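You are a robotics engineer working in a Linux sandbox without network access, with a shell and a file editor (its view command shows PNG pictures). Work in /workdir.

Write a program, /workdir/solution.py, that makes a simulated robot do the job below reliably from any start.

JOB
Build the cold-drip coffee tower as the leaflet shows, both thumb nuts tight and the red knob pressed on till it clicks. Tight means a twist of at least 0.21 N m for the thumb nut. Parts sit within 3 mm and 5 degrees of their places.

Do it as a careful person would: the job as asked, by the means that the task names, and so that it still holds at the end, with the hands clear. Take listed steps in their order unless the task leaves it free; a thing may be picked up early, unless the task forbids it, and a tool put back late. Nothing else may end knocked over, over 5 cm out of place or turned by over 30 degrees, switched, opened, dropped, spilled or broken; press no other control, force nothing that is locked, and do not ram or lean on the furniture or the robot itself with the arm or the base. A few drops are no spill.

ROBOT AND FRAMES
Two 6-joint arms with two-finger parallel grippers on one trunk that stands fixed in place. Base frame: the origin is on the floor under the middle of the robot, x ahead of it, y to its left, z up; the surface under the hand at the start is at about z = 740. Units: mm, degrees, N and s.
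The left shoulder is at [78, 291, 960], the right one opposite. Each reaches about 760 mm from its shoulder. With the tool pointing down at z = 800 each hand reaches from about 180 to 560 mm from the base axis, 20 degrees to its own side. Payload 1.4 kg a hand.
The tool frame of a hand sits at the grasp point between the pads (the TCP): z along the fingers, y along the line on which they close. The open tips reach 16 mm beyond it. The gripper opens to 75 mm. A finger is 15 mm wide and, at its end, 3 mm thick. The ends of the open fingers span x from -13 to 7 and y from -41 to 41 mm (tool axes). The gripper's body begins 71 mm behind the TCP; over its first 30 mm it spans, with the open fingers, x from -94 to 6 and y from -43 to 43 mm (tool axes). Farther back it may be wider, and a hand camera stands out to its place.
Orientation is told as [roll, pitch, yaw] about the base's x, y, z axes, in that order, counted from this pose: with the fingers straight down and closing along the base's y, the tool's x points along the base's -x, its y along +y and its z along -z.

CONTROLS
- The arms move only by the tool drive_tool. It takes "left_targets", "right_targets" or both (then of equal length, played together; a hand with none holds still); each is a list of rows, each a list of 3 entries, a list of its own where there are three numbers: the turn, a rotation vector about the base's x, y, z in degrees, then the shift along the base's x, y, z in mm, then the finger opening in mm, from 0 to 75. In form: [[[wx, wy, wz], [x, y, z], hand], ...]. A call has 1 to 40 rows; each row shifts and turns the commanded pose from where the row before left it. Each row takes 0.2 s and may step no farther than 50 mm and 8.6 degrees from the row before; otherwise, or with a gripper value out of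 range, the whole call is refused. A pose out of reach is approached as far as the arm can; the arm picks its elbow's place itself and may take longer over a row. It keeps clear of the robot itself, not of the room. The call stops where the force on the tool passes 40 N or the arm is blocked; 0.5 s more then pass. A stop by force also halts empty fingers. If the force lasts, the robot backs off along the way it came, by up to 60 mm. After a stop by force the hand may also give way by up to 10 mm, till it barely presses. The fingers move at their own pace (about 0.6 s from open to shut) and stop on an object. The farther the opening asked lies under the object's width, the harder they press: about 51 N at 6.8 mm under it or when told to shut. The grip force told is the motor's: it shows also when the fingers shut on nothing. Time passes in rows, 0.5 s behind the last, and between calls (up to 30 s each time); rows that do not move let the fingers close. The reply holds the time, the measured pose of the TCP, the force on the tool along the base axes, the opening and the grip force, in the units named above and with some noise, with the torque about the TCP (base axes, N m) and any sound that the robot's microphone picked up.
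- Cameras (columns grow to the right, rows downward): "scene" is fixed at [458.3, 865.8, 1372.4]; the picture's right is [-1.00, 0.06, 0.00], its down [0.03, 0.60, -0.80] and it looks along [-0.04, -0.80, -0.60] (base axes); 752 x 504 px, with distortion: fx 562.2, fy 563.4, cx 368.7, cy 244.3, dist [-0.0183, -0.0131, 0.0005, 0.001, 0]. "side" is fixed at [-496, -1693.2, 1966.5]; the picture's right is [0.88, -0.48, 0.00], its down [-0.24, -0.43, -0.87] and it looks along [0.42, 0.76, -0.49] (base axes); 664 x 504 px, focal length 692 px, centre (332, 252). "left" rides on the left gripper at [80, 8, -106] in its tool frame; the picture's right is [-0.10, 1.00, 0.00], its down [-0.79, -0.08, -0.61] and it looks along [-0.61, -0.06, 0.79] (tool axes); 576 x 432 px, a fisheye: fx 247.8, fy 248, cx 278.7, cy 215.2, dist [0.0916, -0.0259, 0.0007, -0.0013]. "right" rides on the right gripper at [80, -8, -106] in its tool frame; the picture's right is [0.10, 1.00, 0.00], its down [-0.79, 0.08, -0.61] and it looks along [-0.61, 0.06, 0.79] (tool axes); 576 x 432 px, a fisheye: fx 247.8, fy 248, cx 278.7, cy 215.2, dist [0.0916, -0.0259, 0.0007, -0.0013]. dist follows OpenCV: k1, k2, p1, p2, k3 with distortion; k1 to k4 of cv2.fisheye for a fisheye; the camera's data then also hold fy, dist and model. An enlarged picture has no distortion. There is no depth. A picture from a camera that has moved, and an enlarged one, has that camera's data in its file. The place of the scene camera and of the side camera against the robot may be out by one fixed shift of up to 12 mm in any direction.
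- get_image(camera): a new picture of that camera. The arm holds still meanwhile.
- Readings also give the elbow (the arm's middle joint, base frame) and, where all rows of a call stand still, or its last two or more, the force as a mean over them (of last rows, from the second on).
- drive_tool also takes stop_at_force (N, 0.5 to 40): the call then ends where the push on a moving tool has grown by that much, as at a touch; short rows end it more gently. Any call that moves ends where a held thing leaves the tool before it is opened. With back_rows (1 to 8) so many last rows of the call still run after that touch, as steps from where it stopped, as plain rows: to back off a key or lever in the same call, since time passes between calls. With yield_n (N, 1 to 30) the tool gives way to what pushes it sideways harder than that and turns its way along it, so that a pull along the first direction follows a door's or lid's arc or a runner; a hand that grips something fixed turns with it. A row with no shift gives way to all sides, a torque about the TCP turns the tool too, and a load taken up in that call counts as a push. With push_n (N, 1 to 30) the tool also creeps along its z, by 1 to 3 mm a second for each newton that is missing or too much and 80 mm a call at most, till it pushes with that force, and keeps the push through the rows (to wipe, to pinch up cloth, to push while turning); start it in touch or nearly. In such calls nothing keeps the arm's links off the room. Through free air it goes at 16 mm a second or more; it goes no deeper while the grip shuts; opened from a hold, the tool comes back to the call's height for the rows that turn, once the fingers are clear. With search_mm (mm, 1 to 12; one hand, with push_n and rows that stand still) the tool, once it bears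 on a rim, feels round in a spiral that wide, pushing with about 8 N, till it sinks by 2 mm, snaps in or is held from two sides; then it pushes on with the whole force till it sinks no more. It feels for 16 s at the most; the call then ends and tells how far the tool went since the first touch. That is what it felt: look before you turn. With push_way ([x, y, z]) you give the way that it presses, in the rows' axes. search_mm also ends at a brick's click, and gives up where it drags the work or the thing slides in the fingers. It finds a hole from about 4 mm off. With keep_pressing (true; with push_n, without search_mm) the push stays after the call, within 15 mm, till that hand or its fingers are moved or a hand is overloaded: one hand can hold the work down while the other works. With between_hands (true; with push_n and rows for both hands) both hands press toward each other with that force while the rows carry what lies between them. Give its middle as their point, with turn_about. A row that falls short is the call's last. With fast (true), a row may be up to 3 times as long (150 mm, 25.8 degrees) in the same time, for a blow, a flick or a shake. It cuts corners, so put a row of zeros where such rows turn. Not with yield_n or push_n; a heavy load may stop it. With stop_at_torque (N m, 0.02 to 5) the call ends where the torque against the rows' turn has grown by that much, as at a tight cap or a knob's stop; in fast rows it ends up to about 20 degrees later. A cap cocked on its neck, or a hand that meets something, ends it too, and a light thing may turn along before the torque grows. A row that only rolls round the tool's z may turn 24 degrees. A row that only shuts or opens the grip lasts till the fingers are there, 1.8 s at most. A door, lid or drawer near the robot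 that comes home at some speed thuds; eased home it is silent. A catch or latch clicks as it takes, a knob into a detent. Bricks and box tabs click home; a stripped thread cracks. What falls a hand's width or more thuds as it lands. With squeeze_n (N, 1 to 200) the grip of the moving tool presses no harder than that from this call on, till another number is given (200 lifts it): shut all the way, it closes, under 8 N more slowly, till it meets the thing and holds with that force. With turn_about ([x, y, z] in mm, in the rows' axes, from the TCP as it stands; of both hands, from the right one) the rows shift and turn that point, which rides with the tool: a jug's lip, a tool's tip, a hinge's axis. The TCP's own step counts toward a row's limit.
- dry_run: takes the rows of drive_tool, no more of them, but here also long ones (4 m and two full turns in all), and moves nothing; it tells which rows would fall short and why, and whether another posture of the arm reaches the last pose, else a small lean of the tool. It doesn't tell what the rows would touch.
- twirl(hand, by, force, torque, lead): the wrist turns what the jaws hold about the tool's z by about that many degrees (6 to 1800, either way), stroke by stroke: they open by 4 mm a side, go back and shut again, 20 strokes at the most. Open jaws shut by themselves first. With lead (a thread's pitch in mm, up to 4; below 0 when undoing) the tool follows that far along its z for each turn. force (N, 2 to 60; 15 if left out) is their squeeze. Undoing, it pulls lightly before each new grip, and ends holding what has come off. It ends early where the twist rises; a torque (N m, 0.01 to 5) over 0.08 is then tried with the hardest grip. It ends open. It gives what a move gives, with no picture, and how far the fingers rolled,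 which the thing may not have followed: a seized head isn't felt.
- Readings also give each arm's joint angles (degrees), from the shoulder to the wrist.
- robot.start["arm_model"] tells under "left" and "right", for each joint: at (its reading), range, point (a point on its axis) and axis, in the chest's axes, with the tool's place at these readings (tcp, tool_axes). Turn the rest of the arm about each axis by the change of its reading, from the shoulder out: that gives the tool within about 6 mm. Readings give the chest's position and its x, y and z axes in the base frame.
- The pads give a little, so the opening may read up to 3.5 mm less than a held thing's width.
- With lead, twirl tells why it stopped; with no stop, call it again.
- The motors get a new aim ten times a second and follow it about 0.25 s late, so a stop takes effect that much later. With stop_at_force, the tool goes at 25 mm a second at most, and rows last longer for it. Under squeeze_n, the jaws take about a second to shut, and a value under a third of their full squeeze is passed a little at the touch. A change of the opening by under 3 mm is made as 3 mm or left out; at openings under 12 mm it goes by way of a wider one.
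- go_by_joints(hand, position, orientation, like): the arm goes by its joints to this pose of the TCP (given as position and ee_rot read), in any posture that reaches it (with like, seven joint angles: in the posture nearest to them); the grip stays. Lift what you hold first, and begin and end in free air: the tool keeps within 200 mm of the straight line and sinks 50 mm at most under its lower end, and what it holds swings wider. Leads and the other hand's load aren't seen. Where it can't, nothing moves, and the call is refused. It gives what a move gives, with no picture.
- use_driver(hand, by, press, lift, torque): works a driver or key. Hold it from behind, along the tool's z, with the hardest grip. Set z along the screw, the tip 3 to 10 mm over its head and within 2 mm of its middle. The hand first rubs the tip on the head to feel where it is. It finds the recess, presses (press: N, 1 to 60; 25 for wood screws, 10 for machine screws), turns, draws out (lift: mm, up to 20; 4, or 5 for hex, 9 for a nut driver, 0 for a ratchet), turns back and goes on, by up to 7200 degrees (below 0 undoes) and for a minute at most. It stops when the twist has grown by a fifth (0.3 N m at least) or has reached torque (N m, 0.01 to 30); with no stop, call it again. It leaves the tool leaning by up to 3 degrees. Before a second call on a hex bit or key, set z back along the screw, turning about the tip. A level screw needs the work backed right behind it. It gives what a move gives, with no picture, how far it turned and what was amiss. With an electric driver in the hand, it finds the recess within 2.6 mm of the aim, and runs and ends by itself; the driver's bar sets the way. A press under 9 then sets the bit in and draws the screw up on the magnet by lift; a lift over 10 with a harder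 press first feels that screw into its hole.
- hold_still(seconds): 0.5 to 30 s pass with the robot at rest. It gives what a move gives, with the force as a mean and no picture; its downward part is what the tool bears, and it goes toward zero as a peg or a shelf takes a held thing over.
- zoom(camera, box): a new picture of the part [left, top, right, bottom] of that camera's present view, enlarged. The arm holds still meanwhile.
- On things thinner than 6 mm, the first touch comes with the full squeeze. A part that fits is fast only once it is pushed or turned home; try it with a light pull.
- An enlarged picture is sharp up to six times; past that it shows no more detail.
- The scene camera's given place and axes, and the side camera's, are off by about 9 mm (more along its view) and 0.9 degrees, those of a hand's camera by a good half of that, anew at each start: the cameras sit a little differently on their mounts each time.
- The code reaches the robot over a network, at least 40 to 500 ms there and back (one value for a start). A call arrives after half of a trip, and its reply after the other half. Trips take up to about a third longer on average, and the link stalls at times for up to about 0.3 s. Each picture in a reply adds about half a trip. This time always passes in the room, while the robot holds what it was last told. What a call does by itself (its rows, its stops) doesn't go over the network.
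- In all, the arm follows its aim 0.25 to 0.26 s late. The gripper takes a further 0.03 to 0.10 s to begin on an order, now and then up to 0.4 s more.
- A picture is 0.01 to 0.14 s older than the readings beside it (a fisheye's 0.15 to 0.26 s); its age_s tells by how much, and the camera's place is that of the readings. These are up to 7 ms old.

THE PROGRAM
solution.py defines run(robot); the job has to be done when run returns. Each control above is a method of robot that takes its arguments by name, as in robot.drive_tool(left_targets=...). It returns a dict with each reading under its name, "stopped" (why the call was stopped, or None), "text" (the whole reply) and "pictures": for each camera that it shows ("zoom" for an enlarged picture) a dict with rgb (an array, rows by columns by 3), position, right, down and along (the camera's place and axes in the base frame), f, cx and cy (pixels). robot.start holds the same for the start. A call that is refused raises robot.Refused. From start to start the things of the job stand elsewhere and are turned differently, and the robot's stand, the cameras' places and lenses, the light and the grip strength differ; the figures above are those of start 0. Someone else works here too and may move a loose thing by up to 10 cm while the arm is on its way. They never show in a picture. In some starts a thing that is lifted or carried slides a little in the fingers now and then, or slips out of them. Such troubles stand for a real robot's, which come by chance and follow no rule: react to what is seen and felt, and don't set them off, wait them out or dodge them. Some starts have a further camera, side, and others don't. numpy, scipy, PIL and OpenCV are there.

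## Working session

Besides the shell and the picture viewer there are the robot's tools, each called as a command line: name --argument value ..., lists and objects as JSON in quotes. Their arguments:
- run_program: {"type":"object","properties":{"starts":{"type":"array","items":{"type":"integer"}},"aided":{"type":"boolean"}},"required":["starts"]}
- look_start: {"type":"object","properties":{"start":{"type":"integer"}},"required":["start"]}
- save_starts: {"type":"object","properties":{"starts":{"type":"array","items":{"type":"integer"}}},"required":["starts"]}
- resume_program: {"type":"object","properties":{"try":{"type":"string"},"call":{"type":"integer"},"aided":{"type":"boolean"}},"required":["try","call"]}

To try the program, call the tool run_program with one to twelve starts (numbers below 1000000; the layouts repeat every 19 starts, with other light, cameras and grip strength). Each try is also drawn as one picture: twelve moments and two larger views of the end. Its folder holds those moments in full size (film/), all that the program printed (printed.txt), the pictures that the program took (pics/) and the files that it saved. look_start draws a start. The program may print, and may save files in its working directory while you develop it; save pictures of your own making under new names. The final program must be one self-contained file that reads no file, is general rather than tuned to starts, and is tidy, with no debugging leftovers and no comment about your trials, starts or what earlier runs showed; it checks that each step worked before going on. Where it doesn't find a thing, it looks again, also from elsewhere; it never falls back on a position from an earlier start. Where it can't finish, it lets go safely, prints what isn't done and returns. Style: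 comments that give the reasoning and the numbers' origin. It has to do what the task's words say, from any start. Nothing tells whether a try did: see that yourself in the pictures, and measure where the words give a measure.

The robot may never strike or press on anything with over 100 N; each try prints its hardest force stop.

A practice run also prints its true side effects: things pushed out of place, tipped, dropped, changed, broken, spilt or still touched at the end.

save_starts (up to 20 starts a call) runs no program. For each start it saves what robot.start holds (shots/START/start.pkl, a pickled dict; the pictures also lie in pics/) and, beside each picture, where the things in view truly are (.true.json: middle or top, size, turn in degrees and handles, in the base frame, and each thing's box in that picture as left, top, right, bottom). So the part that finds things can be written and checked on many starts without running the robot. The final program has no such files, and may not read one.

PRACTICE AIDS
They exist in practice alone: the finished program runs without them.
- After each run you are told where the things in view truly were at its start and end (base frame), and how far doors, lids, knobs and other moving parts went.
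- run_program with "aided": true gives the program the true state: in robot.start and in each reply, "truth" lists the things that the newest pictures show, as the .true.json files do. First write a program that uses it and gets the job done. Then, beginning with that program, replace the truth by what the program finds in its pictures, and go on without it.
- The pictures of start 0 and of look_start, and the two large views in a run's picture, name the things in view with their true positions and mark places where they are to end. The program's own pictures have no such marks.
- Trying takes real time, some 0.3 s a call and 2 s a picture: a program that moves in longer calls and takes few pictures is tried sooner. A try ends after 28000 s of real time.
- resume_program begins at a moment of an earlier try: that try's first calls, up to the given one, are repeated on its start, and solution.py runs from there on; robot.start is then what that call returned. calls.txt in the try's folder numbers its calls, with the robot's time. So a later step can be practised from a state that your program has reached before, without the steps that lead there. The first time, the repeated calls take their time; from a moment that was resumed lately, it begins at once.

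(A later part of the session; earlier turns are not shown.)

```bash
cd /workdir; cat dev/src/60_room.py; sed -n 1,94p dev/src/20_shapes.py; cat dev/hooks.py
```

```text
# ---------------------------------------------------------------------------
# Keeping clear. The controller guards only the robot itself, so every move is
# checked against the things on the table.
# ---------------------------------------------------------------------------

class Room:
    """What one arm has to keep clear of, as things stand now."""

    def __init__(self, arm, ignore=(), alone=False):
        self.arm, cell = arm, arm.cell
        self.hulls = cell.fixtures
        things = [body for body in cell.things() if body not in ignore and body.parent is not arm]
        balls = [body.balls() for body in things] + [np.array([(0, 0, 0, 0)])]
        if not alone:
            balls.append(cell.other(arm).balls())
        self.balls = np.vstack(balls)

    def clearance(self, T, opening=None, load=None):
        """The least gap between the arm at T and anything else; load gives balls in tool axes."""
        opening = self.arm.opening if opening is None else opening
        links = self.arm.chain.balls(self.arm.chain.angles(T)[0])
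        near = carry_balls(inverse(T), np.vstack([self.balls, links[:4]]))
        near = near[np.linalg.norm(near[:, :3] - (0, 0, -50), axis=1) < 220 + near[:, 3]]
        gaps = [hand_gap(opening, near), ball_gap(links[2:], self.balls)]
        own = hand_balls(opening)
        if load is not None:
            gaps.append(ball_gap(load, near))
            own = np.vstack([own, load])
        own = np.vstack([carry_balls(T, own), links[5:]])
        gaps += [(hull.distance(own[:, :3]) - own[:, 3]).min() for hull in self.hulls]
        return min(*gaps, (own[:, 2] - own[:, 3]).min() - TABLE)

    def rate(self, poses, opening=None, load=None):
        """The least clearance over these poses, or minus infinity if the arm cannot reach one."""
        if any(self.arm.leeway(self.arm.solve(T)) < 4 for T in poses):
            return -np.inf
        return min(self.clearance(T, opening, load) for T in poses)

    def route(self, goal, margin):
        """Joint angles from here to the goal's, found on a road map that is checked only where used."""
        arm = self.arm
        load = arm.held.balls(arm.held.relative()) if arm.held else None
        ends = np.array([arm.angles, goal])
        weight = np.array([6, 5, 5, 4, 3, 2])       # about the mm that a degree of each joint moves the hand

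        def spare(angles):
            """Clearance beyond what is asked, which is less than the margin only near a tight end."""
            away = np.maximum(np.linalg.norm((ends - angles) * weight, axis=1) - 100, 0)
            asked = np.min(tight + 0.2 * away, initial=margin)
            return self.clearance(arm.tool(angles), load=load) - asked

        def free(a, b):
            count = int(np.linalg.norm((b - a) * weight) / (0.8 * margin)) + 2
            return all(spare(angles) > 0 for angles in chance.permutation(np.linspace(a, b, count)))

        tight = np.array([self.clearance(arm.tool(angles), load=load) - 1.5 for angles in ends])
        chance = arm.cell.chance
        nodes, checked = list(ends), {}
        lifts = [arm.solve(shifted(T, way * length)) for T in map(arm.tool, ends)
                 for way in (np.array([0, 0, 1]), -T[:3, 2]) for length in (40, 90, 160, 230)]
        for count in (0, 0, 60, 200):
            guesses = [ends[0] + chance.random() * (ends[1] - ends[0]) + chance.normal((0, -12, 0, 0, 0, 0), 20)
                       for _ in range(count)] or lifts * bool(checked)
            nodes += [angles for angles in guesses if arm.leeway(angles) > 4 and spare(angles) > 0]
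            cost = cdist(np.array(nodes) * weight, np.array(nodes) * weight) + 40
            for _ in range(80):
                for (i, j), passable in checked.items():
                    cost[i, j] = cost[j, i] = cost[i, j] if passable else np.inf
                length, before = dijkstra(cost, indices=1, return_predecessors=True)
                if np.isinf(length[0]):
                    break
                way = [0]
                while way[-1] != 1:
                    way.append(before[way[-1]])
                for i, j in itertools.pairwise(way):
                    if (i, j) not in checked:
                        checked[i, j] = free(nodes[i], nodes[j])
                    if not checked[i, j]:
                        break
                else:
                    return [nodes[i] for i in way]
        return None


def ball_gap(these, those):
    return (cdist(these[:, :3], those[:, :3]) - these[:, 3:] - those[:, 3]).min(initial=60)


# ---------------------------------------------------------------------------
# The robot as a whole
# ---------------------------------------------------------------------------

class Cell:
    """The robot with its cameras, and what is known of the things round it."""

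    def __init__(self, robot):
        self.robot, self.belief = robot, Belief()
        self.arms = [Arm(self, "left"), Arm(self, "right")]
        self.bounds = self.site = None
        self.sounds, self.chance = [], np.random.default_rng(0)
        self.bodies = {name: Body(self.belief, name) for name in ("leaflet", "rack", "base", *STEPS)}
        # The robot's platform, mast and arm columns, with most of the 20 mm that its controller keeps from them.
        self.fixtures = [Hull(rectangle(-120, 177, -450, 450, 760, 870)), Hull(rectangle(-100, 0, -50, 50, 850, 1600))]
        self.fixtures += [Hull(np.vstack([ring(65, z) for z in (850, 1020)]) + (60, y, 0)) for y in (-300, 300)]

    def other(self, arm):
        return self.arms[arm is self.arms[0]]

    def things(self):
        """The bodies whose place is known."""
        return [body for body in self.bodies.values() if not body.lost]

    def rename(self, body, name):
        """Swap the names of two equal parts."""
        twin = self.bodies[name]
        twin.name, body.name = body.name, name
        self.bodies.update({twin.name: twin, name: body})

    def tower(self):
        """The base and the parts that are on it."""
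        return [body for body in self.things() if body.root() is self.bodies["base"]]

    def on_top(self, points, margin=0):
        """Which points (x, y) lie on this job's part of the work top, by a margin."""
        near, foot, right, left = self.bounds
        x, y = points[..., 0], points[..., 1]
        far = np.where(y > left - 520 + margin, foot + 195, foot)
        return np.min([x - near, far - x, y - right, left - y], axis=0) > margin

    def call(self, control, **arguments):
        try:
            reply = getattr(self.robot, control)(**arguments)
        except self.robot.Refused as refusal:
            raise Trouble(f"{control} was refused: {refusal}") from refusal
        self.sounds.append(str(reply.get("heard", "")))
        return reply

    def drive(self, paths, rest=2, **options):
        """Take arms along lists of read poses. The wrist needs two still rows to come to rest."""
        count = max(map(len, paths.values())) + rest
        for first in range(0, count, 40):
            steps = range(first, min(first + 40, count))
            targets = {arm.side + "_targets": arm.rows([path[min(i, len(path) - 1)] for i in steps])
                       for arm, path in paths.items()}
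            reply = self.call("drive_tool", **targets, **options)
            for arm in self.arms:
                arm.note(reply)
            if reply["stopped"]:
                for arm in paths:
                    arm.trust()
                break
        for arm in self.arms:
            if arm.held and not arm.holds():
                body, arm.held = arm.held, None
                log('SLIP', body.name, body.pose()[:3, 3], arm.width)
                body.lose()
                raise Trouble(f"the {body.kind} slipped out of the fingers")
        return reply

    def travel(self, arm, T, margin=18):
        """Take the arm to T round everything in the way. Returns False if there is no such way.

        The tool trails its aim and cuts corners by about a third of a row, so rows are twice the margin.
        """
        route = Room(arm).route(arm.solve(T), margin)
        if route is None:
            return False
        arm.trust()
        path, last = [arm.aim], arm.chain.tool(route[-1])
        for a, b in itertools.pairwise(route):
            fine = [arm.chain.tool(angles) for angles in np.linspace(a, b, int(np.abs(b - a).max()) + 2)]
            for here, following in itertools.pairwise(fine):
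                # Rows are short near both ends, where things are close and the tool must not swing out.
                pace = np.clip(min(gap(end, following)[0] for end in (path[0], last)) / 100, 0.35, 1)
                if (np.array(gap(path[-1], following)) > (min(36 * pace, 2 * margin), min(7.5, margin / 2))).any():
                    path.append(here)
            path.append(fine[-1])
        reply = self.drive({arm: path[1:]}, rest=3)
        if reply["stopped"]:
            raise Trouble(f"the {arm.side} arm was stopped on its way: {reply['stopped']}")
        return True

    def picture(self, arm, box=None):
        """A new view by the arm's camera: its whole picture, or a part of it enlarged."""
        if box is None:
            picture = self.call("get_image", camera=arm.side)["pictures"][arm.side]
        else:
            picture = self.call("zoom", camera=arm.side, box=box)["pictures"]["zoom"]
        arm.note_pose(camera_pose(picture) @ inverse(arm.camera.rest))
        return View(arm.camera, picture, {each: each.read for each in self.arms})

    def closeup(self, arm, points):
        box = arm.camera.box(points)
        return self.picture(arm, box) if box else None

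    def recall(self, reads):
        """Think of the arms as standing where they did for an earlier view."""
        for arm, read in reads.items():
            arm.note_pose(read)

    def hidden(self, points, eye, owner, but=None, fingers=True):
        """Which points something hides from the owner's camera. Solids are swollen, as their places are unsure."""
        solids = [(body.shape, body.pose(), 0.8) for body in self.things() if body is not but
                  and balls_hide(np.r_[body.middle(), body.shape.extent][None], points, eye).any()]
        solids.append((self.fixtures[0], np.eye(4), -10))
        hidden = np.zeros(len(points), bool)
        for arm in self.arms:
            T, foreign = arm.pose(), arm is not owner
            if (foreign or fingers) and balls_hide(np.r_[carry(T, (-20, 0, -80)), 150][None], points, eye).any():
                solids += [(hull, T @ pose((0, y, 0)), 1 + 2 * foreign) for hull, y in hand_solids(arm.width, foreign)]
            if foreign:
                hidden |= balls_hide(arm.chain.balls(arm.chain.angles(T)[0]), points, eye)
        for solid, T, swell in solids:
            back = inverse(T)
            hidden |= solid.hides(carry(back, points), carry(back, eye), swell)
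        return hidden

    def compare(self, view, body, riders=()):
        """Fit the body in the view, as one piece with its riders. Returns None if too little can show there."""
        def seen(mean):
            return inverse(view.camera.pose(mean)) @ body.pose(mean)

        self.recall(view.reads)
        T, owner, eye = seen(self.belief.mean), view.camera.parent, view.camera.pose()[:3, 3]
        nearest = min(np.linalg.norm(carry(T, point)) for point in ((0, 0, 0), (0, 0, body.shape.height)))
        step = np.clip(5 * nearest / view.lens.focal[0], 1, 4)      # points about 5 pixels apart
        edges = []
        for part in (body, *riders):
            points, ways = part.shape.edges(carry(inverse(part.pose()), eye), step)
            rest = inverse(body.pose()) @ part.pose()
            keep = view.lens.shows(carry(T @ rest, points))
            if keep.any() and part is not owner.fingers:
                keep[keep] = ~self.hidden(carry(part.pose(), points[keep]), eye, owner, part)
            edges.append((carry(rest, points), ways @ rest[:3, :3].T, keep))
        points, ways, keep = map(np.concatenate, zip(*edges))
        if keep.sum() < 15:
            return None
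        slopes = self.belief.slopes(seen, np.union1d(view.camera.slots(), body.slots()))
        return Fit(*view.fit(T, slopes @ self.belief.cov @ slopes.T, points[keep], ways[keep]), slopes, keep.mean(), keep.sum())

    def measure(self, view, body, least=0.6, most=5.0, riders=()):
        """Let the belief take the body's fit in the view, if that is good and credible. Returns its quality, or 0."""
        fit = self.compare(view, body, riders) if view else None
        if fit is None or fit.quality < least or fit.surprise > most:
            return 0
        self.belief.update(fit.slopes, fit.information, fit.pull)
        return fit.quality

    def remeasure(self, view, body, doubts, least, riders=()):
        """Measure a thing that may be well off its place, under one doubt after another. Returns whether it was seen.

        A true fit mostly has a quality over 0.75, so the search goes on till then, and the best fit is kept.
        A wide search also finds false fits more easily, so each further doubt has to earn 0.05 more.
        """
        belief = self.belief
        start = belief.mean.copy()
        best = (least, start, belief.cov.copy())
        for level, doubt in enumerate(doubts):
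            doubt()
            wide = belief.cov.copy()
            quality = self.measure(view, body, 0.3, riders=riders)
            if quality and level:       # the edges were drawn for the old place, so a second fit is truer
                belief.cov = wide.copy()
                quality = self.measure(view, body, 0.3, riders=riders)
            if quality - 0.05 * level > best[0]:
                best = (quality - 0.05 * level, belief.mean, belief.cov)
            belief.mean, belief.cov = start.copy(), wide
            if quality > 0.75:
                break
        belief.mean, belief.cov = best[1:]
        return best[0] > least


def balls_hide(balls, points, eye):
    way = eye - points
    toward = balls[:, None, :3] - points
    share = np.clip((toward * way).sum(axis=2) / (way * way).sum(axis=1), 0, 1)
    return (np.linalg.norm(toward - share[..., None] * way, axis=2) < balls[:, 3:]).any(axis=0)



# ---------------------------------------------------------------------------
# The things of the job. Sizes were measured in close-up pictures; each part's
# origin is the middle of its foot.
# ---------------------------------------------------------------------------

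class Shape:
    """What a part looks like (circles, lines), what it hides (solids) and the room it takes."""

    def __init__(self, tubes=(), circles=(), lines=(), slab=None, rounding=0, feet=0, glass=(), leans=(0, 90, 180)):
        self.tubes = [Tube(*tube) for tube in tubes]
        self.circles, self.lines, self.solids = list(circles), list(lines), list(self.tubes)
        self.slab, self.rounding = slab, rounding
        self.walls = self.tubes + [Tube(*tube) for tube in glass]
        self.leans = (0,) if slab else leans        # how it can come to rest, free or against something
        self.waist = max(self.walls, key=lambda wall: wall.radius * (wall.z1 - wall.z0), default=None)
        balls = [wall.balls() for wall in self.walls]
        if slab:
            x, y, z = np.divide(slab, (2, 2, 1)) - rounding
            self.corners = np.array(rectangle(-x, x, -y, y, feet + rounding, z))
            self.solids.append(Hull(self.corners))
            balls.append([(u, v, slab[2] - 2, 2) for u in np.linspace(2 - slab[0] / 2, slab[0] / 2 - 2, slab[0] // 10)
                          for v in np.linspace(2 - slab[1] / 2, slab[1] / 2 - 2, slab[1] // 10 + 1)])
        self.balls = np.vstack(balls) if balls else np.zeros((0, 4))
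        self.height = max([wall.z1 for wall in self.walls] + [slab[2] if slab else 0])
        self.radius = max(np.hypot(self.balls[:, 0], self.balls[:, 1]) + self.balls[:, 3], default=0)
        self.extent = np.hypot(self.radius, self.height / 2) + 2

    def resting(self, lean):
        """The pose in which the part rests with its waist over the origin and its axis leaning toward x."""
        if lean == 0:
            return np.eye(4)
        R = rot((0, lean, 0))
        lowest = min(R[2] @ (wall.radius, 0, z) for wall in self.walls for z in (wall.z0, wall.z1))
        return pose((-R[0, 2] * self.waist.middle, 0, -lowest), R)

    def slab_lines(self, eye):
        """A sharp slab shows all its level edges; a rounded one only its outline."""
        for i in range(8 if self.slab else 0):
            a, b = self.corners[i], self.corners[i // 4 * 4 + (i + 1) % 4]
            outward = unit(np.cross(b - a, eye - a))
            sides = (self.corners - a) @ outward
            if not self.rounding or min(sides.max(), -sides.min()) < 1e-6:
                yield np.array([a, b]) - np.sign(sides.sum()) * self.rounding * outward

    def edges(self, eye, step):
        """Points about step mm apart on the edges that the eye sees, and their directions."""
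        points, ways = [], []
        for radius, z, *x in self.circles:
            count = int(max(10, 2 * np.pi * radius / step))
            points.append(ring(radius, z, *x, count=count))
            ways.append(np.cross((0, 0, 1), ring(1, 0, count=count)))
        for a, b in [*self.lines, *self.slab_lines(eye), *(line for tube in self.tubes for line in tube.outline(eye))]:
            way = np.subtract(b, a)
            count = int(max(2, np.linalg.norm(way) / step))
            points.append(a + np.outer((np.arange(count) + 0.5) / count, way))
            ways.append(np.tile(unit(way), (count, 1)))
        points, ways = np.vstack(points), np.vstack(ways)
        seen = ~self.hides(points, eye, -0.15)
        return points[seen], ways[seen]

    def hides(self, points, eye, swell):
        hidden = np.zeros(len(points), bool)
        for solid in self.solids:
            hidden |= solid.hides(points, eye, swell)
        return hidden


def cap(spigot, bore):
    """A 56 mm flange on a 7 mm spigot, with 1 mm chamfers: shower disc, collar and lid."""
    return Shape(tubes=[(bore, 28, 7, 16), (bore + 1, 27, 16, 17), (bore, spigot, 0, 7)],
                 circles=[(28, 7), (28, 16), (27, 17), (bore + 1, 17), (bore, 16), (spigot, 0.7)])


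def vessel(neck, shoulder, height, band, leans, circles=()):
    """Clear glass shows faintly and hides nothing; the cameras go mostly by its coloured band."""
    radius, low, high = band
    return Shape(tubes=[(radius - 0.1, radius, low + 0.8, high - 0.8)], circles=[(radius, low), (radius, high), *circles],
                 glass=[(neck - 3, neck, 0, shoulder), (25, 28, shoulder, height)], leans=leans)


def spacer(height):
    return Shape(tubes=[(4.5, 9, 0, height)], leans=(0, 90),
                 circles=[(radius, z) for radius in (9, 4.9) for z in (0.3, height - 0.3)])


SLAB, ROD, ROD_TOP = 18, 62, 224        # the base: its slab's top, rods from the middle, their top
LEAFLET_TOP = (170, 243)            # an A3 sheet leans back this far and stands this high
RACK_SLOTS = {"valve": 100, "short 1": 50, "short 2": 0, "long 1": -50, "long 2": -100}

# Polished rods mirror their surroundings at the very edge, so 8 mm ones look 7.6 mm thick.
SHAPES = {
    "base": Shape(slab=(170, 100, SLAB), rounding=2.5, feet=2,
                  tubes=[(29.6, 32.5, SLAB - 1, SLAB + 3.5)] + [(0, 3.8, SLAB, ROD_TOP - 1, x) for x in (-ROD, ROD)],
"""dev-only instrumentation"""
import lib, pickle, os, time, json, builtins
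from lib import *
np.set_printoptions(precision=2,suppress=True,linewidth=200)
G=dict(n=0,calls=0,t=0,truth=None,views=[],save=True,t0=time.time(),raw=False)
class Wrap:
    def __init__(s,robot): s._r=robot; s.start=robot.start; s.Refused=robot.Refused; G['truth']=robot.start.get('truth')
    def __getattr__(s,k):
        f=getattr(s._r,k)
        def g(**kw):
            r=f(**kw); G['calls']+=1; G['t']=r.get('t',G['t']); G['last']=r
            if r.get('truth'): G['truth']=r['truth']
            if r.get('stopped'): log('STOPPED',k,r['stopped'])
            for key in r:
                if 'sound' in key or 'hear' in key:
                    if r[key]: log('SOUND',key,r[key])
            if 'short' in r.get('text','') and k=='drive_tool': log('SHORT',r['text'][-300:])
            return r
        return g
def log(*a):
    with open("log.txt","a") as f: builtins.print(f"[{G['calls']} t{G['t']:.0f} r{time.time()-G['t0']:.0f}]",*a,file=f)
lib.log=log; lib.G=G
_vi=View.__init__
def vi(s,camera,picture,reads):
    _vi(s,camera,picture,reads); flush(); s.picture=picture; G['n']+=1; s.n=G['n']; s.marks=[]; s.notes=[]; G['view']=s; s.call=G['calls']
View.__init__=vi
def flush():
    v=G.pop('view',None)
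    if v is None or not G['save']: return
    os.makedirs('v',exist_ok=True)
    im=(255*(v.picture['rgb']/255.)**.7).astype(np.uint8)
    for px,col in v.marks:
        for u,c in zip(px,col):
            if np.abs(u).max()<3000: cv2.circle(im,(int(u[0]*8),int(u[1]*8)),6,c,-1,cv2.LINE_AA,3)
    if v.camera.parent: im=im[::-1,::-1].copy()
    for i,t in enumerate([f'{v.n} c{v.call} {v.camera.parent.side}']+v.notes): cv2.putText(im,t,(4,16+16*i),0,.5,(255,255,0),1,cv2.LINE_AA)
    cv2.imwrite(f'v/{v.n:03d}.jpg',im[:,:,::-1],[1,88])
    if G['raw'] and hasattr(v,'snap'): pickle.dump(dict(picture=v.picture,**v.snap),open(f'v/{v.n:03d}.pkl','wb'))
def snap(v,cell):
    v.snap=dict(camera=v.camera.parent.side,pose=v.camera.pose(),mount=v.camera.relative(),rest=v.camera.rest,truth=G['truth'],
            bodies={n:b.pose() for n,b in cell.bodies.items() if not b.lost},arms={a.side:(a.pose(),a.read,a.width) for a in cell.arms},tag=G.get('tag'))
_fit=View.fit
def fit(s,T,cov,points,ways,*a,**k):
    f=_fit(s,T,cov,points,ways,*a,**k)
    tw=np.linalg.solve(f[0]+np.linalg.inv(cov+1e-6*np.eye(6)),f[1])
    px,n,sl=s.draw(nudged(T,tw),points,ways); off,sure=s.nearest_edges(px,n,1.)
    s.marks.append((px,[(0,255,0) if w>.5 else (255,0,255) for w in sure])); G['tw']=tw; G['np']=len(points); G['rms']=np.sqrt((sure*off**2).sum()/(sure.sum()+1e-6)); G['fit']=f
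    return f
View.fit=fit
_m=Cell.measure
def measure(s,view,body,*a,**k):
    G['cell']=s; G['fit']=None
    r=_m(s,view,body,*a,**k)
    f=G['fit']
    if view and G['raw']: snap(view,s)
    if f is not None:
        t=f"{getattr(body,'name','fingers')} {'ok' if r else 'BAD'} q{f[2]:.2f} s{f[3]:.1f} n{G['np']} d{G['tw'][:3].round(1)} {G['tw'][3:].round(1)}"
        view.notes.append(t)
        if G.get('verbose',1): log('  v',view.n,view.camera.parent.side[0].upper(),t)
    return r
Cell.measure=measure
NAMES={'dripper base':'base','long spacer':'long','short spacer':'short','walnut shelf':'shelf','coffee carafe':'carafe','filter cup':'cup','mesh filter':'mesh','shower disc':'disc','seat collar':'collar','water reservoir':'reservoir','valve rod':'valve','reservoir lid':'lid','thumb nut':'nut','red knob':'knob'}
def truth_bodies(truth):
    out={}
    for t in truth:
        k=NAMES.get(t['name'])
        if k is None: continue
        n=k if k not in('long','short','shelf','nut') else f"{k} {1+sum(x.split()[0]==k for x in out)}"
        out[n]=t
    return out
def put_truth(cell,only=None,sig=1.0):
    for n,t in truth_bodies(G['truth']).items():
        if only and n not in only: continue
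        b=cell.bodies[n]; c=t['centre']; z=TABLE+(10 if b.kind in('long','short','valve') else 0)
        b.put(None,upright(c[0],c[1],t['yaw'],z),[sig,sig,.2,.1,.1,sig])
def truth_errors(cell,truth):
    """per body: distance to nearest truth of its kind after a best rigid alignment"""
    P=[];Q=[];N=[]
    for b in cell.things():
        c=[t for t in truth if NAMES.get(t['name'])==b.kind]
        if c:
            p=b.middle(); t=min(c,key=lambda t:np.linalg.norm(p-t['centre'])); P.append(p[:2]);Q.append(t['centre'][:2]);N.append(b.name)
    P,Q=np.array(P),np.array(Q,float); k=np.linalg.norm(P-Q,axis=1)<35
    a,b=P[k]-P[k].mean(0),Q[k]-Q[k].mean(0); th=np.degrees(np.arctan2((a[:,0]*b[:,1]-a[:,1]*b[:,0]).sum(),(a*b).sum()))
    E=np.linalg.norm((P-P[k].mean(0))@rot((0,0,th))[:2,:2].T+Q[k].mean(0)-Q,axis=1)
    return f'shift{(Q[k]-P[k]).mean(0).round(1)} turn{th:.1f} '+' '.join(f'{n}:{e:.1f}' for n,e in zip(N,E))
def tinfo(kind):
    return [(t['centre'],t['yaw'],t['tilt']) for t in (G['truth'] or []) if NAMES.get(t['name'])==kind]
def checkpoint(cell,tag,extra=None):
    if tag in('seek','examine'):
        if not G['save']: return
        extra=(*extra,G['truth'])
    flush(); os.makedirs('cp',exist_ok=True); r=cell.robot; cell.robot=None
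    try: pickle.dump((cell,tag,extra,G['calls'],G['n']),open(f"cp/{G['calls']:04d}.{tag if tag in('seek','examine') else 'pkl'}",'wb'))
    finally: cell.robot=r
    if tag not in('seek','examine'): log('CP',tag)
lib.checkpoint=checkpoint
def resume(robot,path):
    cell,tag,extra,G['calls'],G['n']=pickle.load(open(path,'rb')); cell.robot=robot; G['cell']=cell
    for b in cell.bodies.values(): b.shape=SHAPES[b.kind]
    return cell,tag,extra
def dev_steps(cell,names,tries=1):
    import traceback
    for name in names:
        for i in range(tries):
            checkpoint(cell,name)
            try:
                if name=='base':
                    if not at_site(cell): move_base(cell)
                else: mount(cell,name)
                log('DONE',name,cell.bodies[name].middle(),'truth',tinfo(name.split()[0]),'base',tinfo('base')); break
            except Trouble as e:
                log('TROUBLE',name,e)
                if i==tries-1 or any(a.held for a in cell.arms): checkpoint(cell,'trouble'); return

def dev_run(robot,raw=False,cpfile=None,steps=None):
    """the real run(), with truth in the log"""
    robot=Wrap(robot); G['verbose']=0; G['raw']=raw
    _log=log
    def lg(*a):
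        if a and a[0] in('DONE','SLIP','TROUBLE','found'):
            k=str(a[1]).split()[0]; a=a+('truth',tinfo(k),'base',tinfo('base'))
            G['verbose']=1
        _log(*a)
        if a and a[0]=='DONE' and G.get('truth') and G.get('cell'):
            c=G['cell']; off=[]
            for b in c.things():
                t=[x for x in G['truth'] if NAMES.get(x['name'])==b.kind]
                if t and b.kind!='nut':
                    d=min(np.linalg.norm(b.middle()-x['centre']) for x in t)
                    if d>25: off.append((b.name,round(d)))
            tl=[(x['name'],x['tilt']) for x in G['truth'] if x['tilt']>3]
            if off or tl: _log('STALE',off,tl)
    lib.log=lg
    try:
        if cpfile:
            cell,tag,_=resume(robot,cpfile); G['verbose']=1; names=list(STEPS)
            for n in (steps or names[names.index(tag):]): carry_out(cell,n); lg('DONE',n)
        else: lib.run(robot)
    finally:
        flush(); import resource; u=resource.getrusage(0); _log('USAGE cpu',round(u.ru_utime+u.ru_stime),'MB',u.ru_maxrss//1024)

_survey=lib.survey
def survey(cell):
    """dev: at most three surveys at once, for the memory's sake"""
    import fcntl,gc,ctypes,select
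    while True:
        for i in range(3):
            f=open(f'/tmp/survey{i}.lock','w')
            try: fcntl.flock(f,fcntl.LOCK_EX|fcntl.LOCK_NB); break
            except OSError: f.close(); f=None
        if f: break
        select.select([],[],[],2)
    try: _survey(cell)
    finally:
        flush(); gc.collect(); ctypes.CDLL('libc.so.6').malloc_trim(0); f.close()
lib.survey=survey
```

```bash
cd /workdir; cat dev/q17.py; python3 dev/q17.py 039_start{3,14,15,27,18,26,30,39,40,47}; ls runs | tail -20; cat solution.py; cat dev/build.py dev/ed.py
```

```text
import sys,re,glob,collections
res=collections.defaultdict(list)
for d in sys.argv[1:]:
    seq='';
    for l in open(f'runs/{d}/log.txt'):
        t=l.split('] ',1)[1] if '] ' in l else ''
        if t.startswith('down'): seq+='d'
        elif t.startswith('wiggle'): seq+='w'
        elif t.startswith('lowering') and not seq.endswith('|'): seq+='|'
        elif t.startswith('TROUBLE'): seq+='T'
        elif t.startswith('DONE'):
            n=t[5:].split(' truth')[0].strip(); res[n].append(re.sub(r'd{3,}',lambda m:f'd{len(m[0])}',seq.rstrip('|'))); seq=''
    if seq: res['open'].append(d[-2:]+':'+re.sub(r'd{3,}',lambda m:f'd{len(m[0])}',seq))
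for n,v in res.items(): print(f'{n:10s}',' '.join(f'{x:9s}' for x in v))
long 2     d3        TTd       d         d         Td        Td3       d         d3        d7        d        
long 1     dd        d         dd        d         dd        d4        d5        d3        d        
carafe     dd|d      d|d       d|d       dd|d      d|d       d|d       d|d       Td|d      d|d      
shelf 1    Tdd|d5|TTd|d9 d3|d8     d|dd      d|d       d|d       d|dd      d|d|TTd5|d10Tdd|d8 dd|d     
cup        d         d         d         d         d         d         d         d        
mesh       d         d         d         d         d         d         d         d        
short 2    d         TTTTd     d         d         d         TTdd      d         d        
short 1    d         TTd3      d         d         d         dd        d5        dd       
disc       d         d         d         d         d         d         d         d        
shelf 2    d|dd      dd|d      d|d       dd|dd     Td|d      d|dd      d5|dd     dd|d     
collar     d         d         d3        dd        Td        d         d         d        
nut 1      d         d         d         d         d         d         d         d        
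nut 2      d         d         d         TTd       d3        d         d4        d        
reservoir  d         d         d         Tdd       d         d         d         d        
valve      d|d       dd|dd     d|d       d|d       d|d       dd|d      d|d       d|d      
lid        d|d       d|d       d|d       Td|d      Tdd|d     d|d       d|d       d|d      
knob       d         Tdd       d3        d         d         d         d        
open       26:TTTTT  30:d|TT|TTTTTTTTTTT 39:d|d10TTd|d10TTd4|d10TTdd|d10TT
037_start16
037_start17
037_start27
037_start3
037_start31
037_start4
037_start5
038_start15
039_start14
039_start15
039_start18
039_start26
039_start27
039_start3
039_start30
039_start39
039_start40
039_start47
040_start39
041_start40
import sys,glob; sys.path.insert(0,'/workdir/dev')
from hooks import *
def run(robot):
    robot=Wrap(robot); G['verbose']=0; G['raw']=False; G['save']=False
    cell,tag,_=resume(robot,sorted(glob.glob('/workdir/runs/039_start40/cp/*.pkl'))[0])
    tidy(cell,'long 2')
    arm,heading=fetch(cell,'long 2')
    f=Fitting(arm,heading); bring(arm,f.waiting,*f.busy())
    f.post(224,f.busy()); f.inspect(224,4)
    gate=224
    for i in range(6):
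        aside=rot((0,0,60*i))@(2,0,0)
        for sway,turn in [(0,0),(1.5,0),(3,0),(2,3)]:
            f.inspect(gate); f.square(gate); f.centre(f.axis(gate+2)+aside)
            way=f.axis(gate-7.5)+aside-f.foot()
            if sway: arm.wriggle(way,f.foot(),sway,turn)
            else: arm.nudge(way,f.foot())
            r=f.foot()-f.axis(gate); F=arm.force
            f.inspect(gate)
            log('TEST',i,sway,turn,'read',r.round(1),'F',F.round(0),'seen',(f.foot()-f.axis(gate)).round(1),'lean',round(lean_of(f.body.pose()),1),'slid',twist_between(f.tool(0),arm.grip.tool(f.place(0),heading))[4].round(1),tinfo('base'))
            arm.nudge((0,0,12),f.foot())
"""build.py: dev/lib.py (with log lines);  build.py final: also solution.py without them"""
import glob,sys,re
src=''.join(open(f).read().rstrip()+'\n\n\n' for f in sorted(glob.glob('/workdir/dev/src/*.py'))).rstrip()+'\n'
open('/workdir/dev/lib.py','w').write('log=checkpoint=lambda *a:None; G={}\n'+src)
if len(sys.argv)>1:
    out=[l for l in src.split('\n') if not re.match(r'\s*log\(',l) and not l.endswith('# dev')]
    open('/workdir/solution.py','w').write('\n'.join(out))
def sub(f,a,b):
    import glob
    p=glob.glob(f'/workdir/dev/src/{f}*')[0]; s=open(p).read(); assert s.count(a)==1,(f,s.count(a),a); open(p,'w').write(s.replace(a,b))
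def cut(f,a,b,new):
    """replace from marker a up to (not including) marker b (None = end of file)"""
    import glob
    p=glob.glob(f'/workdir/dev/src/{f}*')[0]; s=open(p).read(); assert s.count(a)==1,(f,s.count(a),a); i=s.index(a); j=len(s) if b is None else s.index(b,i+1)
    open(p,'w').write(s[:i]+new+s[j:])
```

```bash
cd /workdir; for r in 14 15 18 27 47 40 3; do echo == $r; grep -h "TROUBLE\|SLIP" runs/039_start$r/log.txt | cut -c1-150; done; echo; grep -n "knob\|press\|SOUND" runs/039_start30/log.txt | head -40 | cut -c1-170
```

```text
== 14
[86 t152 r325] TROUBLE long 2 the base is not at its site truth [([570.0, 347.0, 800.0], -107.0, 0), ([555.0, 299.0, 800.0], -107.0, 0)] base [([300.0
[121 t211 r372] SLIP long 2 [560.74 303.11 796.34] 0.0 truth [([570.0, 347.0, 800.0], -107.0, 0), ([556.0, 299.0, 800.0], -113.0, 0)] base [([295.0, 1
[121 t211 r372] TROUBLE long 2 the long slipped out of the fingers truth [([570.0, 347.0, 800.0], -107.0, 0), ([556.0, 299.0, 800.0], -113.0, 0)] base
[512 t872 r1086] TROUBLE fitting the short has slid in the fingers
[513 t876 r1088] TROUBLE short 2 the short has slid in the fingers truth [([541.0, 251.0, 785.0], -107.0, 0), ([296.0, 67.0, 1020.0], -139.0, 1)] base
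[540 t928 r1133] TROUBLE fitting the short has slid in the fingers
[541 t932 r1136] TROUBLE short 2 the short has slid in the fingers truth [([296.0, 66.0, 1017.0], -155.0, 0), ([423.0, 116.0, 775.0], -123.0, 0)] base
[600 t1050 r1255] TROUBLE fitting the short has slid in the fingers
[601 t1053 r1257] TROUBLE short 1 the short has slid in the fingers truth [([293.0, -51.0, 994.0], -171.0, 3), ([298.0, 63.0, 905.0], -134.0, 0)] base
[1349 t2613 r3186] SLIP knob [ 344.39  -93.88 1048.39] 0.0 truth [] base [([307.0, 4.0, 852.0], -107.0, 0)]
[1349 t2613 r3186] TROUBLE knob the knob slipped out of the fingers truth [] base [([307.0, 4.0, 852.0], -107.0, 0)]
== 15
== 18
[65 t100 r219] TROUBLE long 2 the base is not at its site truth [([480.0, 334.0, 800.0], -92.0, 0), ([478.0, 284.0, 800.0], -92.0, 0)] base [([306.0, 
[486 t853 r982] SLIP shelf 2 [550.42 109.61 767.87] 6.8 truth [([561.0, 102.0, 746.0], 86.0, 0), ([300.0, -4.0, 864.0], -89.0, 0)] base [([300.0, -4.0
[486 t853 r982] TROUBLE shelf 2 the shelf slipped out of the fingers truth [([561.0, 102.0, 746.0], 86.0, 0), ([300.0, -4.0, 864.0], -89.0, 0)] base [
[543 t954 r1095] TROUBLE collar the collar is not where it was truth [([337.0, -232.0, 748.0], 168.0, 0)] base [([300.0, -4.0, 852.0], -89.0, 0)]
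[1079 t2047 r2514] SLIP lid [452.4  -13.62 905.1 ] 17.4 truth [([468.0, -5.0, 748.0], -59.0, 0)] base [([304.0, -2.0, 852.0], -93.0, 0)]
[1079 t2047 r2514] TROUBLE lid the lid slipped out of the fingers truth [([468.0, -5.0, 748.0], -59.0, 0)] base [([304.0, -2.0, 852.0], -93.0, 0)]
== 27
[774 t1346 r1776] TROUBLE fitting the nut has slid in the fingers
[775 t1348 r1778] TROUBLE nut 2 the nut has slid in the fingers truth [([303.0, -57.0, 995.0], -30.0, 0)] base [([304.0, 2.0, 852.0], -92.0, 0)]
[970 t1728 r2335] SLIP reservoir [ 457.01 -167.85  782.91] 1.9 truth [([455.0, -169.0, 779.0], 56.0, 0)] base [([306.0, 1.0, 852.0], -92.0, 0)]
[970 t1728 r2335] TROUBLE reservoir the reservoir slipped out of the fingers truth [([455.0, -169.0, 779.0], 56.0, 0)] base [([306.0, 1.0, 852.0], -92
[1079 t1912 r2516] SLIP lid [445.88  65.58 943.79] 15.0 truth [([471.0, 55.0, 748.0], -116.0, 0)] base [([306.0, 1.0, 852.0], -92.0, 0)]
[1079 t1912 r2516] TROUBLE lid the lid slipped out of the fingers truth [([471.0, 55.0, 748.0], -116.0, 0)] base [([306.0, 1.0, 852.0], -92.0, 0)]
== 47
== 40
[271 t389 r448] TROUBLE carafe the carafe is not where it was truth [([592.0, 66.0, 777.0], 156.0, 0)] base [([296.0, -12.0, 852.0], -84.0, 0)]
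[399 t619 r683] TROUBLE fitting the shelf sticks on its way down
[400 t624 r688] TROUBLE shelf 1 the shelf sticks on its way down truth [([296.0, -12.0, 990.0], -84.0, 0), ([240.0, 265.0, 746.0], 65.0, 0)] base [([2
[600 t855 r1025] TROUBLE fitting the shelf does not go in
== 3
[291 t477 r574] TROUBLE shelf 1 the shelf is not where it was truth [([429.0, 205.0, 746.0], -89.0, 0), ([301.0, 248.0, 746.0], -78.0, 0)] base [([294
[406 t625 r763] TROUBLE fitting the shelf sticks on its way down
[407 t630 r769] TROUBLE shelf 1 the shelf sticks on its way down truth [([293.0, 1.0, 988.0], -90.0, 0), ([301.0, 248.0, 746.0], -78.0, 0)] base [([29

1733:[1170 t2010 r2661] CP knob
1734:[1170 t2010 r2661] plan knob 16.5 right (Grip(tilt=25, tip=3, pad=(1.5, 0, 12), width=24, offset=(0, 0), turn=None), np.int64(15), np.int64(45))
1735:[1173 t2019 r2666]   v 349 R knob ok q0.95 s0.4 n205 d[0.5 0.2 0.4] [ 0.1 -0.1 -0.4]
1736:[1175 t2021 r2668]   v 350 R knob ok q0.98 s0.4 n189 d[-0.3 -0.4 -0.2] [0.  0.  0.3]
1749:[1182 t2036 r2679]   v 351 L knob ok q0.83 s0.4 n23 d[-0.4 -0.6 -0.1] [-0.2  0.4 -0.1]
1756:[1183 t2036 r2681]   v 352 R knob ok q0.97 s1.2 n117 d[-1.3 -0.2 -0.2] [ 0.  -0.1 -0. ]
1766:[1186 t2040 r2685]   v 353 L knob ok q0.72 s1.5 n40 d[ 1.2  0.3 -1.5] [-0.1  0.3 -0. ]
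1767:[1186 t2040 r2685]   v 353 L knob ok q0.71 s0.4 n40 d[ 1.1  0.3 -1.5] [-0.2  0.5  0. ]
1768:[1186 t2040 r2685]   v 353 L knob ok q0.73 s0.2 n41 d[-0. -0. -0.] [-0.1  0.2  0. ]
1769:[1186 t2040 r2685]   v 353 L knob ok q0.65 s3.0 n40 d[-14.2  -3.9 -30.7] [-0.7  2.1 -0. ]
1772:[1187 t2040 r2687]   v 354 R knob ok q0.82 s3.3 n117 d[-0.2 -0.  -0.7] [ 0.2 -0.3  0. ]
1785:[1191 t2045 r2693]   v 355 L knob ok q0.70 s1.3 n39 d[ 0.  -0.1  0.9] [-0.2  0.5 -0. ]
1786:[1191 t2045 r2693]   v 355 L knob ok q0.73 s0.3 n39 d[-0. -0.  1.] [-0.2  0.7  0. ]
1787:[1191 t2045 r2693]   v 355 L knob ok q0.75 s0.1 n32 d[ 0. -0. -0.] [ 0.  -0.2 -0. ]
1788:[1191 t2045 r2693]   v 355 L knob ok q0.57 s2.5 n39 d[-13.9  -3.8 -23.6] [-0.1  0.3 -0. ]
1792:[1192 t2045 r2695]   v 356 R knob ok q0.93 s1.9 n118 d[-0.4 -0.1 -0.5] [ 0.1 -0.2  0. ]
1795:[1194 t2049 r2701] press [0.06 0.88 4.67] 292.21725741252146
1796:[1195 t2051 r2704] press [-1.68 -1.2   3.07] 291.79446420593
1797:[1196 t2052 r2707] press [-1.85 -1.81  5.73] 291.3047550231357
1798:[1197 t2053 r2710] press [-0.74 -0.56 11.96] 290.589344843053
1799:[1198 t2055 r2713] press [-1.77 -1.66 12.17] 290.2868892449352
1800:[1199 t2056 r2716] press [-1.95 -1.46 14.57] 289.8864081375922
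1801:[1200 t2057 r2720] SOUND heard snap
1802:[1200 t2057 r2720] press [-2.4  -2.12 15.38] 288.88510043622307
1810:[1204 t2062 r2729]   v 357 L knob ok q0.63 s2.0 n108 d[ 0.6 -1.  -0.1] [ 4.5 -3.4 -0. ]
1818:[1205 t2062 r2731]   v 358 R knob ok q0.57 s1.2 n203 d[0.9 1.1 0. ] [-0.2  0.1 -0. ]
1820:[1205 t2062 r2731] TROUBLE fitting the knob does not sit in its place
1821:[1210 t2068 r2734]   v 359 R knob ok q0.57 s0.5 n205 d[-0.  -0.2  0.3] [-0.1 -0.1 -0.1]
1822:[1210 t2068 r2734]   v 359 R knob ok q0.58 s0.6 n205 d[-0.  -0.2  0.3] [-0.3 -0.2 -2.1]
1823:[1210 t2068 r2734]   v 359 R knob ok q0.60 s0.5 n205 d[-0.1  0.1  0.2] [-0.2 -0.2 -1.7]
1824:[1212 t2071 r2736]   v 360 R knob ok q0.52 s1.6 n188 d[ 1.3 -0.6  1.6] [-0.4 -0.3 -0. ]
1825:[1212 t2071 r2736]   v 360 R knob ok q0.54 s1.5 n188 d[ 1.4 -0.7  1.5] [-0.5 -0.5 -2.4]
1826:[1212 t2071 r2736]   v 360 R knob ok q0.57 s1.2 n188 d[-1.   1.1  0.9] [-0.5 -0.5 -3.9]
1827:[1214 t2074 r2737] TROUBLE fitting the fingers did not get round the knob
1835:[1216 t2075 r2740]   v 361 L knob ok q0.62 s2.0 n108 d[ 0.7 -1.   0. ] [ 4.4 -3.4 -0. ]
1843:[1217 t2075 r2742]   v 362 R knob ok q0.55 s1.2 n205 d[ 0.9  1.  -0.2] [-0.1  0.  -0. ]
1845:[1221 t2080 r2745]   v 363 R knob ok q0.59 s0.6 n205 d[ 0.6  1.3 -0.1] [-0.1  0.  -0. ]
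1846:[1221 t2080 r2745]   v 363 R knob ok q0.59 s0.4 n205 d[ 0.6  1.3 -0. ] [-0.1 -0.  -0.6]
1847:[1221 t2080 r2745]   v 363 R knob ok q0.61 s0.5 n204 d[-0.1  0.1  0.1] [-0.2 -0.2 -1.7]
1848:[1223 t2083 r2748]   v 364 R knob ok q0.53 s1.5 n188 d[ 1.2 -0.3  1.4] [-0.4 -0.3 -0.1]
```

```bash
cd /workdir; cat dev/q18.py; python3 dev/q18.py 039_start{3,14,15,27,18,40,47} 037_start{16,17,27,3,31,4,5} 2>&1 | cut -c1-220; ls runs/039_start3
```

```text
import sys,pickle,glob,re,numpy as np
for d in sys.argv[1:]:
    L=open(f'runs/{d}/log.txt').read()
    m=re.search(r'\[(\d+) t\d+ r\d+\] DONE lid',L)
    if not m: continue
    fs=sorted(glob.glob(f'runs/{d}/v/*.pkl')); out=[]
    rows=[]
    for f in fs[-45:]:
        p=pickle.load(open(f,'rb')); t={x['name']:x for x in p['truth']}
        if all(k in t for k in ('dripper base','reservoir lid','valve rod','seat collar')) and t['reservoir lid']['centre'][2]==1017:
            b=np.array(t['dripper base']['centre'][:2])
            r=' '.join(str((np.array(t[k]['centre'][:2])-b).astype(int))+str(t[k]['tilt']) for k in ('seat collar','water reservoir','valve rod','reservoir lid'))
            if not rows or rows[-1][1]!=r: rows.append((f[-7:-4],r))
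    print(d,rows[-3:])
039_start3 [('433', '[-1  1]0 [-1  1]0 [-1  2]1 [-1  2]0'), ('434', '[-1  1]0 [-1  1]0 [0 2]1 [-1  2]0'), ('435', '[0 1]0 [-1  2]0 [0 2]0 [0 2]0')]
039_start14 [('433', '[-1  1]0 [-1  1]0 [-1  1]0 [-1  1]0'), ('434', '[-1  1]0 [-1  1]0 [-1  1]1 [-1  1]0'), ('435', '[0 1]0 [0 1]0 [0 2]0 [0 2]0')]
039_start15 [('353', '[0 1]0 [0 2]0 [0 2]0 [0 3]0'), ('355', '[0 1]0 [0 2]0 [0 2]1 [-1  3]0'), ('357', '[0 1]0 [1 2]0 [1 2]0 [1 3]0')]
039_start27 [('343', '[-1  0]0 [-1  1]0 [-1  1]0 [-1  2]0'), ('345', '[-1  0]0 [-1  1]0 [0 2]1 [0 2]0'), ('347', '[-1  1]0 [-1  2]0 [0 2]0 [0 2]0')]
039_start18 [('337', '[0 0]0 [0 0]0 [1 0]0 [1 0]0'), ('345', '[0 0]0 [0 0]0 [ 1 -1]1 [1 0]0'), ('347', '[0 1]0 [1 0]0 [1 0]0 [1 0]0')]
039_start40 [('551', '[0 1]0 [0 2]0 [0 2]0 [0 3]0'), ('565', '[0 0]0 [1 0]0 [ 2 -1]0 [ 2 -1]0')]
039_start47 [('327', '[0 1]0 [1 1]0 [1 1]0 [1 1]0'), ('337', '[0 1]0 [1 1]0 [1 1]0 [1 2]0')]
037_start16 [('339', '[1 1]0 [1 1]0 [2 2]0 [2 2]0'), ('341', '[1 1]0 [1 1]0 [2 1]1 [2 1]0'), ('343', '[1 1]0 [2 2]0 [2 2]0 [2 2]0')]
037_start17 [('377', '[0 0]0 [ 0 -1]0 [ 0 -1]0 [0 0]0'), ('379', '[0 0]0 [ 0 -1]0 [-1 -1]1 [-1 -1]0'), ('381', '[1 0]0 [1 1]0 [1 1]0 [1 0]0')]
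037_start3 [('648', '[0 1]0 [-1  0]0 [-1  0]0 [-1  0]0'), ('656', '[0 1]0 [-1  0]0 [-1  1]1 [-1  1]0'), ('658', '[0 1]0 [-1  0]0 [0 1]0 [0 2]0')]
037_start31 [('446', '[-1  0]0 [-1  1]0 [-1  1]0 [-1  2]0'), ('452', '[-1  0]0 [-1  1]0 [-1  1]1 [-2  1]0'), ('454', '[-1  0]0 [-1  1]0 [0 1]0 [0 2]0')]
037_start4 [('341', '[0 0]0 [0 1]0 [0 1]0 [1 1]0'), ('349', '[0 0]0 [0 1]0 [0 1]1 [0 2]0'), ('351', '[0 1]0 [0 1]0 [1 1]0 [1 2]0')]
037_start5 [('449', '[ 1 -1]0 [1 0]0 [1 0]0 [1 1]0'), ('451', '[ 1 -1]0 [1 0]0 [1 0]0 [1 0]0'), ('453', '[ 0 -1]0 [0 0]0 [1 0]0 [1 1]0')]
calls.txt
cp
film
film.png
log.txt
pics
printed.txt
solution.py
v
```

```bash
cd /workdir; for r in 3 14 15 27 18 40 47; do echo == $r; grep -h "seated\|DONE\|\] plan" runs/039_start$r/log.txt | sed -n '/plan shelf 2/,$p' | grep -v nut | cut -c1-90 | sed 's/^\[[^]]*\] //; s/truth.*//; s/(Grip.*//' | tr '\n' ';' | sed 's/DONE/\nDONE/g' | cut -c1-260; echo; done
```

```text
== 3
plan shelf 2 18.0 left ;seated [ 0.08  0.47 -0.12] [-1.5, 2.0, -0.7];
DONE shelf 2 ;plan collar 19.0 right ;seated [1.37 1.   0.43] [-1.0, -0.5, 4.3];
DONE collar ;plan reservoir 26.3 right ;seated [1.7  1.33 0.62] [-1.3, -1.9, 1.7];
DONE reservoir ;plan valve 26.3 left ;seated [-0.32  1.2  -1.16] [-0.9, 0.1, 0.4];
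DONE valve ;plan lid 17.7 right ;seated [ 0.39 -0.39  0.16] [-1.9, -0.7, 2.7];
DONE lid ;plan knob 16.1 right ;
DONE knob ;

== 14
plan shelf 2 17.6 left ;seated [ 0.8   1.24 -0.09] [1.2, 0.7, 4.9];
DONE shelf 2 ;plan collar 18.1 right ;seated [0.6  0.16 0.37] [1.4, -0.2, 1.7];
DONE collar ;plan reservoir 26.0 right ;seated [2.46 0.05 0.06] [0.1, -1.1, 3.3];
DONE reservoir ;plan valve 26.3 left ;seated [-1.39  0.05 -1.38] [-0.6, 1.3, -1.5];
DONE valve ;plan lid 18.7 right ;seated [1.48 0.08 0.76] [-1.5, -1.1, 1.6];seated [1.16 0.63 0.25] [-0.6, -3.1, 2.3];
DONE lid ;plan knob 16.1 right ;plan knob 16.1 right ;
DONE knob ;

== 15
plan shelf 2 18.5 right ;seated [ 0.74 -0.98  0.38] [0.5, -0.6, 3.0];
DONE shelf 2 ;plan collar 18.0 right ;seated [-0.08 -0.6   0.88] [-1.1, -0.5, 2.3];seated [-0.65 -0.22  0.34] [-2.2, -3.5, 4.0];
DONE collar ;plan reservoir 26.4 right ;seated [1.76 0.62 0.78] [-2.6, -2.4, 1.0];seated [1.75 0.55 1.1 ] [-0.3, -0.1, 2.7];seated [2.31 0.41 1.08] [-1.1, -0.8, 2.1];
DONE reservoir ;plan valve 25.9 left ;seated [-0.38  0.12 -0.5 ] [0.8, -0.4, 1.0];
DONE valve ;plan lid 15.4 right ;seated [ 0.48 -0.28 -0.12] [-0.3, -0.5, 0.5];
DONE lid ;plan knob 16.4 right ;
DONE knob ;

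== 27
plan shelf 2 18.1 left ;seated [-0.    0.39  0.67] [-0.1, 1.3, 1.9];
DONE shelf 2 ;plan collar 17.4 right ;seated [0.58 0.2  1.04] [0.7, -1.6, 3.3];seated [0.46 0.15 0.57] [-1.9, -3.0, 4.6];
DONE collar ;plan reservoir 26.1 right ;plan reservoir 26.1 right ;seated [-0.22  0.55  0.51] [-0.3, 0.1, 1.1];
DONE reservoir ;plan valve 26.1 left ;seated [-0.48 -0.48 -0.17] [-0.8, 0.4, 0.7];
DONE valve ;plan lid 18.8 left ;plan lid 18.8 left ;seated [ 0.66 -1.21 -0.17] [-1.2, 0.9, 1.7];
DONE lid ;plan knob 15.2 right ;
DONE knob ;

== 18
plan shelf 2 9.0 left ;plan shelf 2 9.8 left ;seated [-1.06 -1.02  0.77] [-0.5, 0.5, 3.6];seated [-1.6  -1.39  0.25] [-1.2, 2.1, 3.1];
DONE shelf 2 ;plan collar 17.4 right ;seated [-0.26  0.76  0.12] [-0.7, -0.1, 6.7];
DONE collar ;plan reservoir 25.8 right ;seated [0.84 1.2  0.43] [-0.6, -0.3, 0.9];
DONE reservoir ;plan valve 26.2 left ;seated [-0.1  -1.24 -0.01] [-1.2, 2.3, -2.3];
DONE valve ;plan lid 19.1 right ;plan lid 19.1 right ;seated [-0.15  0.47  0.19] [-1.2, -2.2, -2.3];
DONE lid ;plan knob 16.9 right ;
DONE knob ;

== 40
plan shelf 2 18.9 left ;seated [ 0.25 -0.23 -0.14] [-0.4, 2.6, 0.3];
DONE shelf 2 ;plan collar 18.5 right ;seated [ 2.35 -1.08  0.1 ] [0.4, 1.2, 1.8];
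DONE collar ;plan reservoir 26.3 right ;seated [1.87 0.66 0.21] [-1.4, -1.4, 3.1];
DONE reservoir ;plan valve 26.0 left ;seated [ 0.82  0.21 -0.92] [1.0, -1.8, 1.9];
DONE valve ;plan lid 15.9 right ;seated [ 1.83  0.09 -0.1 ] [-0.3, 0.0, 3.5];
DONE lid ;plan knob 16.1 left ;
DONE knob ;

== 47
plan shelf 2 19.0 left ;seated [-0.33 -0.01  0.46] [-0.1, 0.6, 1.8];
DONE shelf 2 ;plan collar 18.2 right ;seated [-0.69  0.93  0.62] [-2.9, -2.8, 9.3];
DONE collar ;plan reservoir 26.7 right ;seated [0.21 2.3  0.36] [-2.2, -3.6, 2.0];
DONE reservoir ;plan valve 26.1 left ;seated [-1.04 -1.55 -0.12] [-0.1, 1.0, -1.0];
DONE valve ;plan lid 18.1 right ;seated [1.05 0.68 0.33] [-0.8, -1.1, 1.2];
DONE lid ;plan knob 16.3 right ;
DONE knob ;
```

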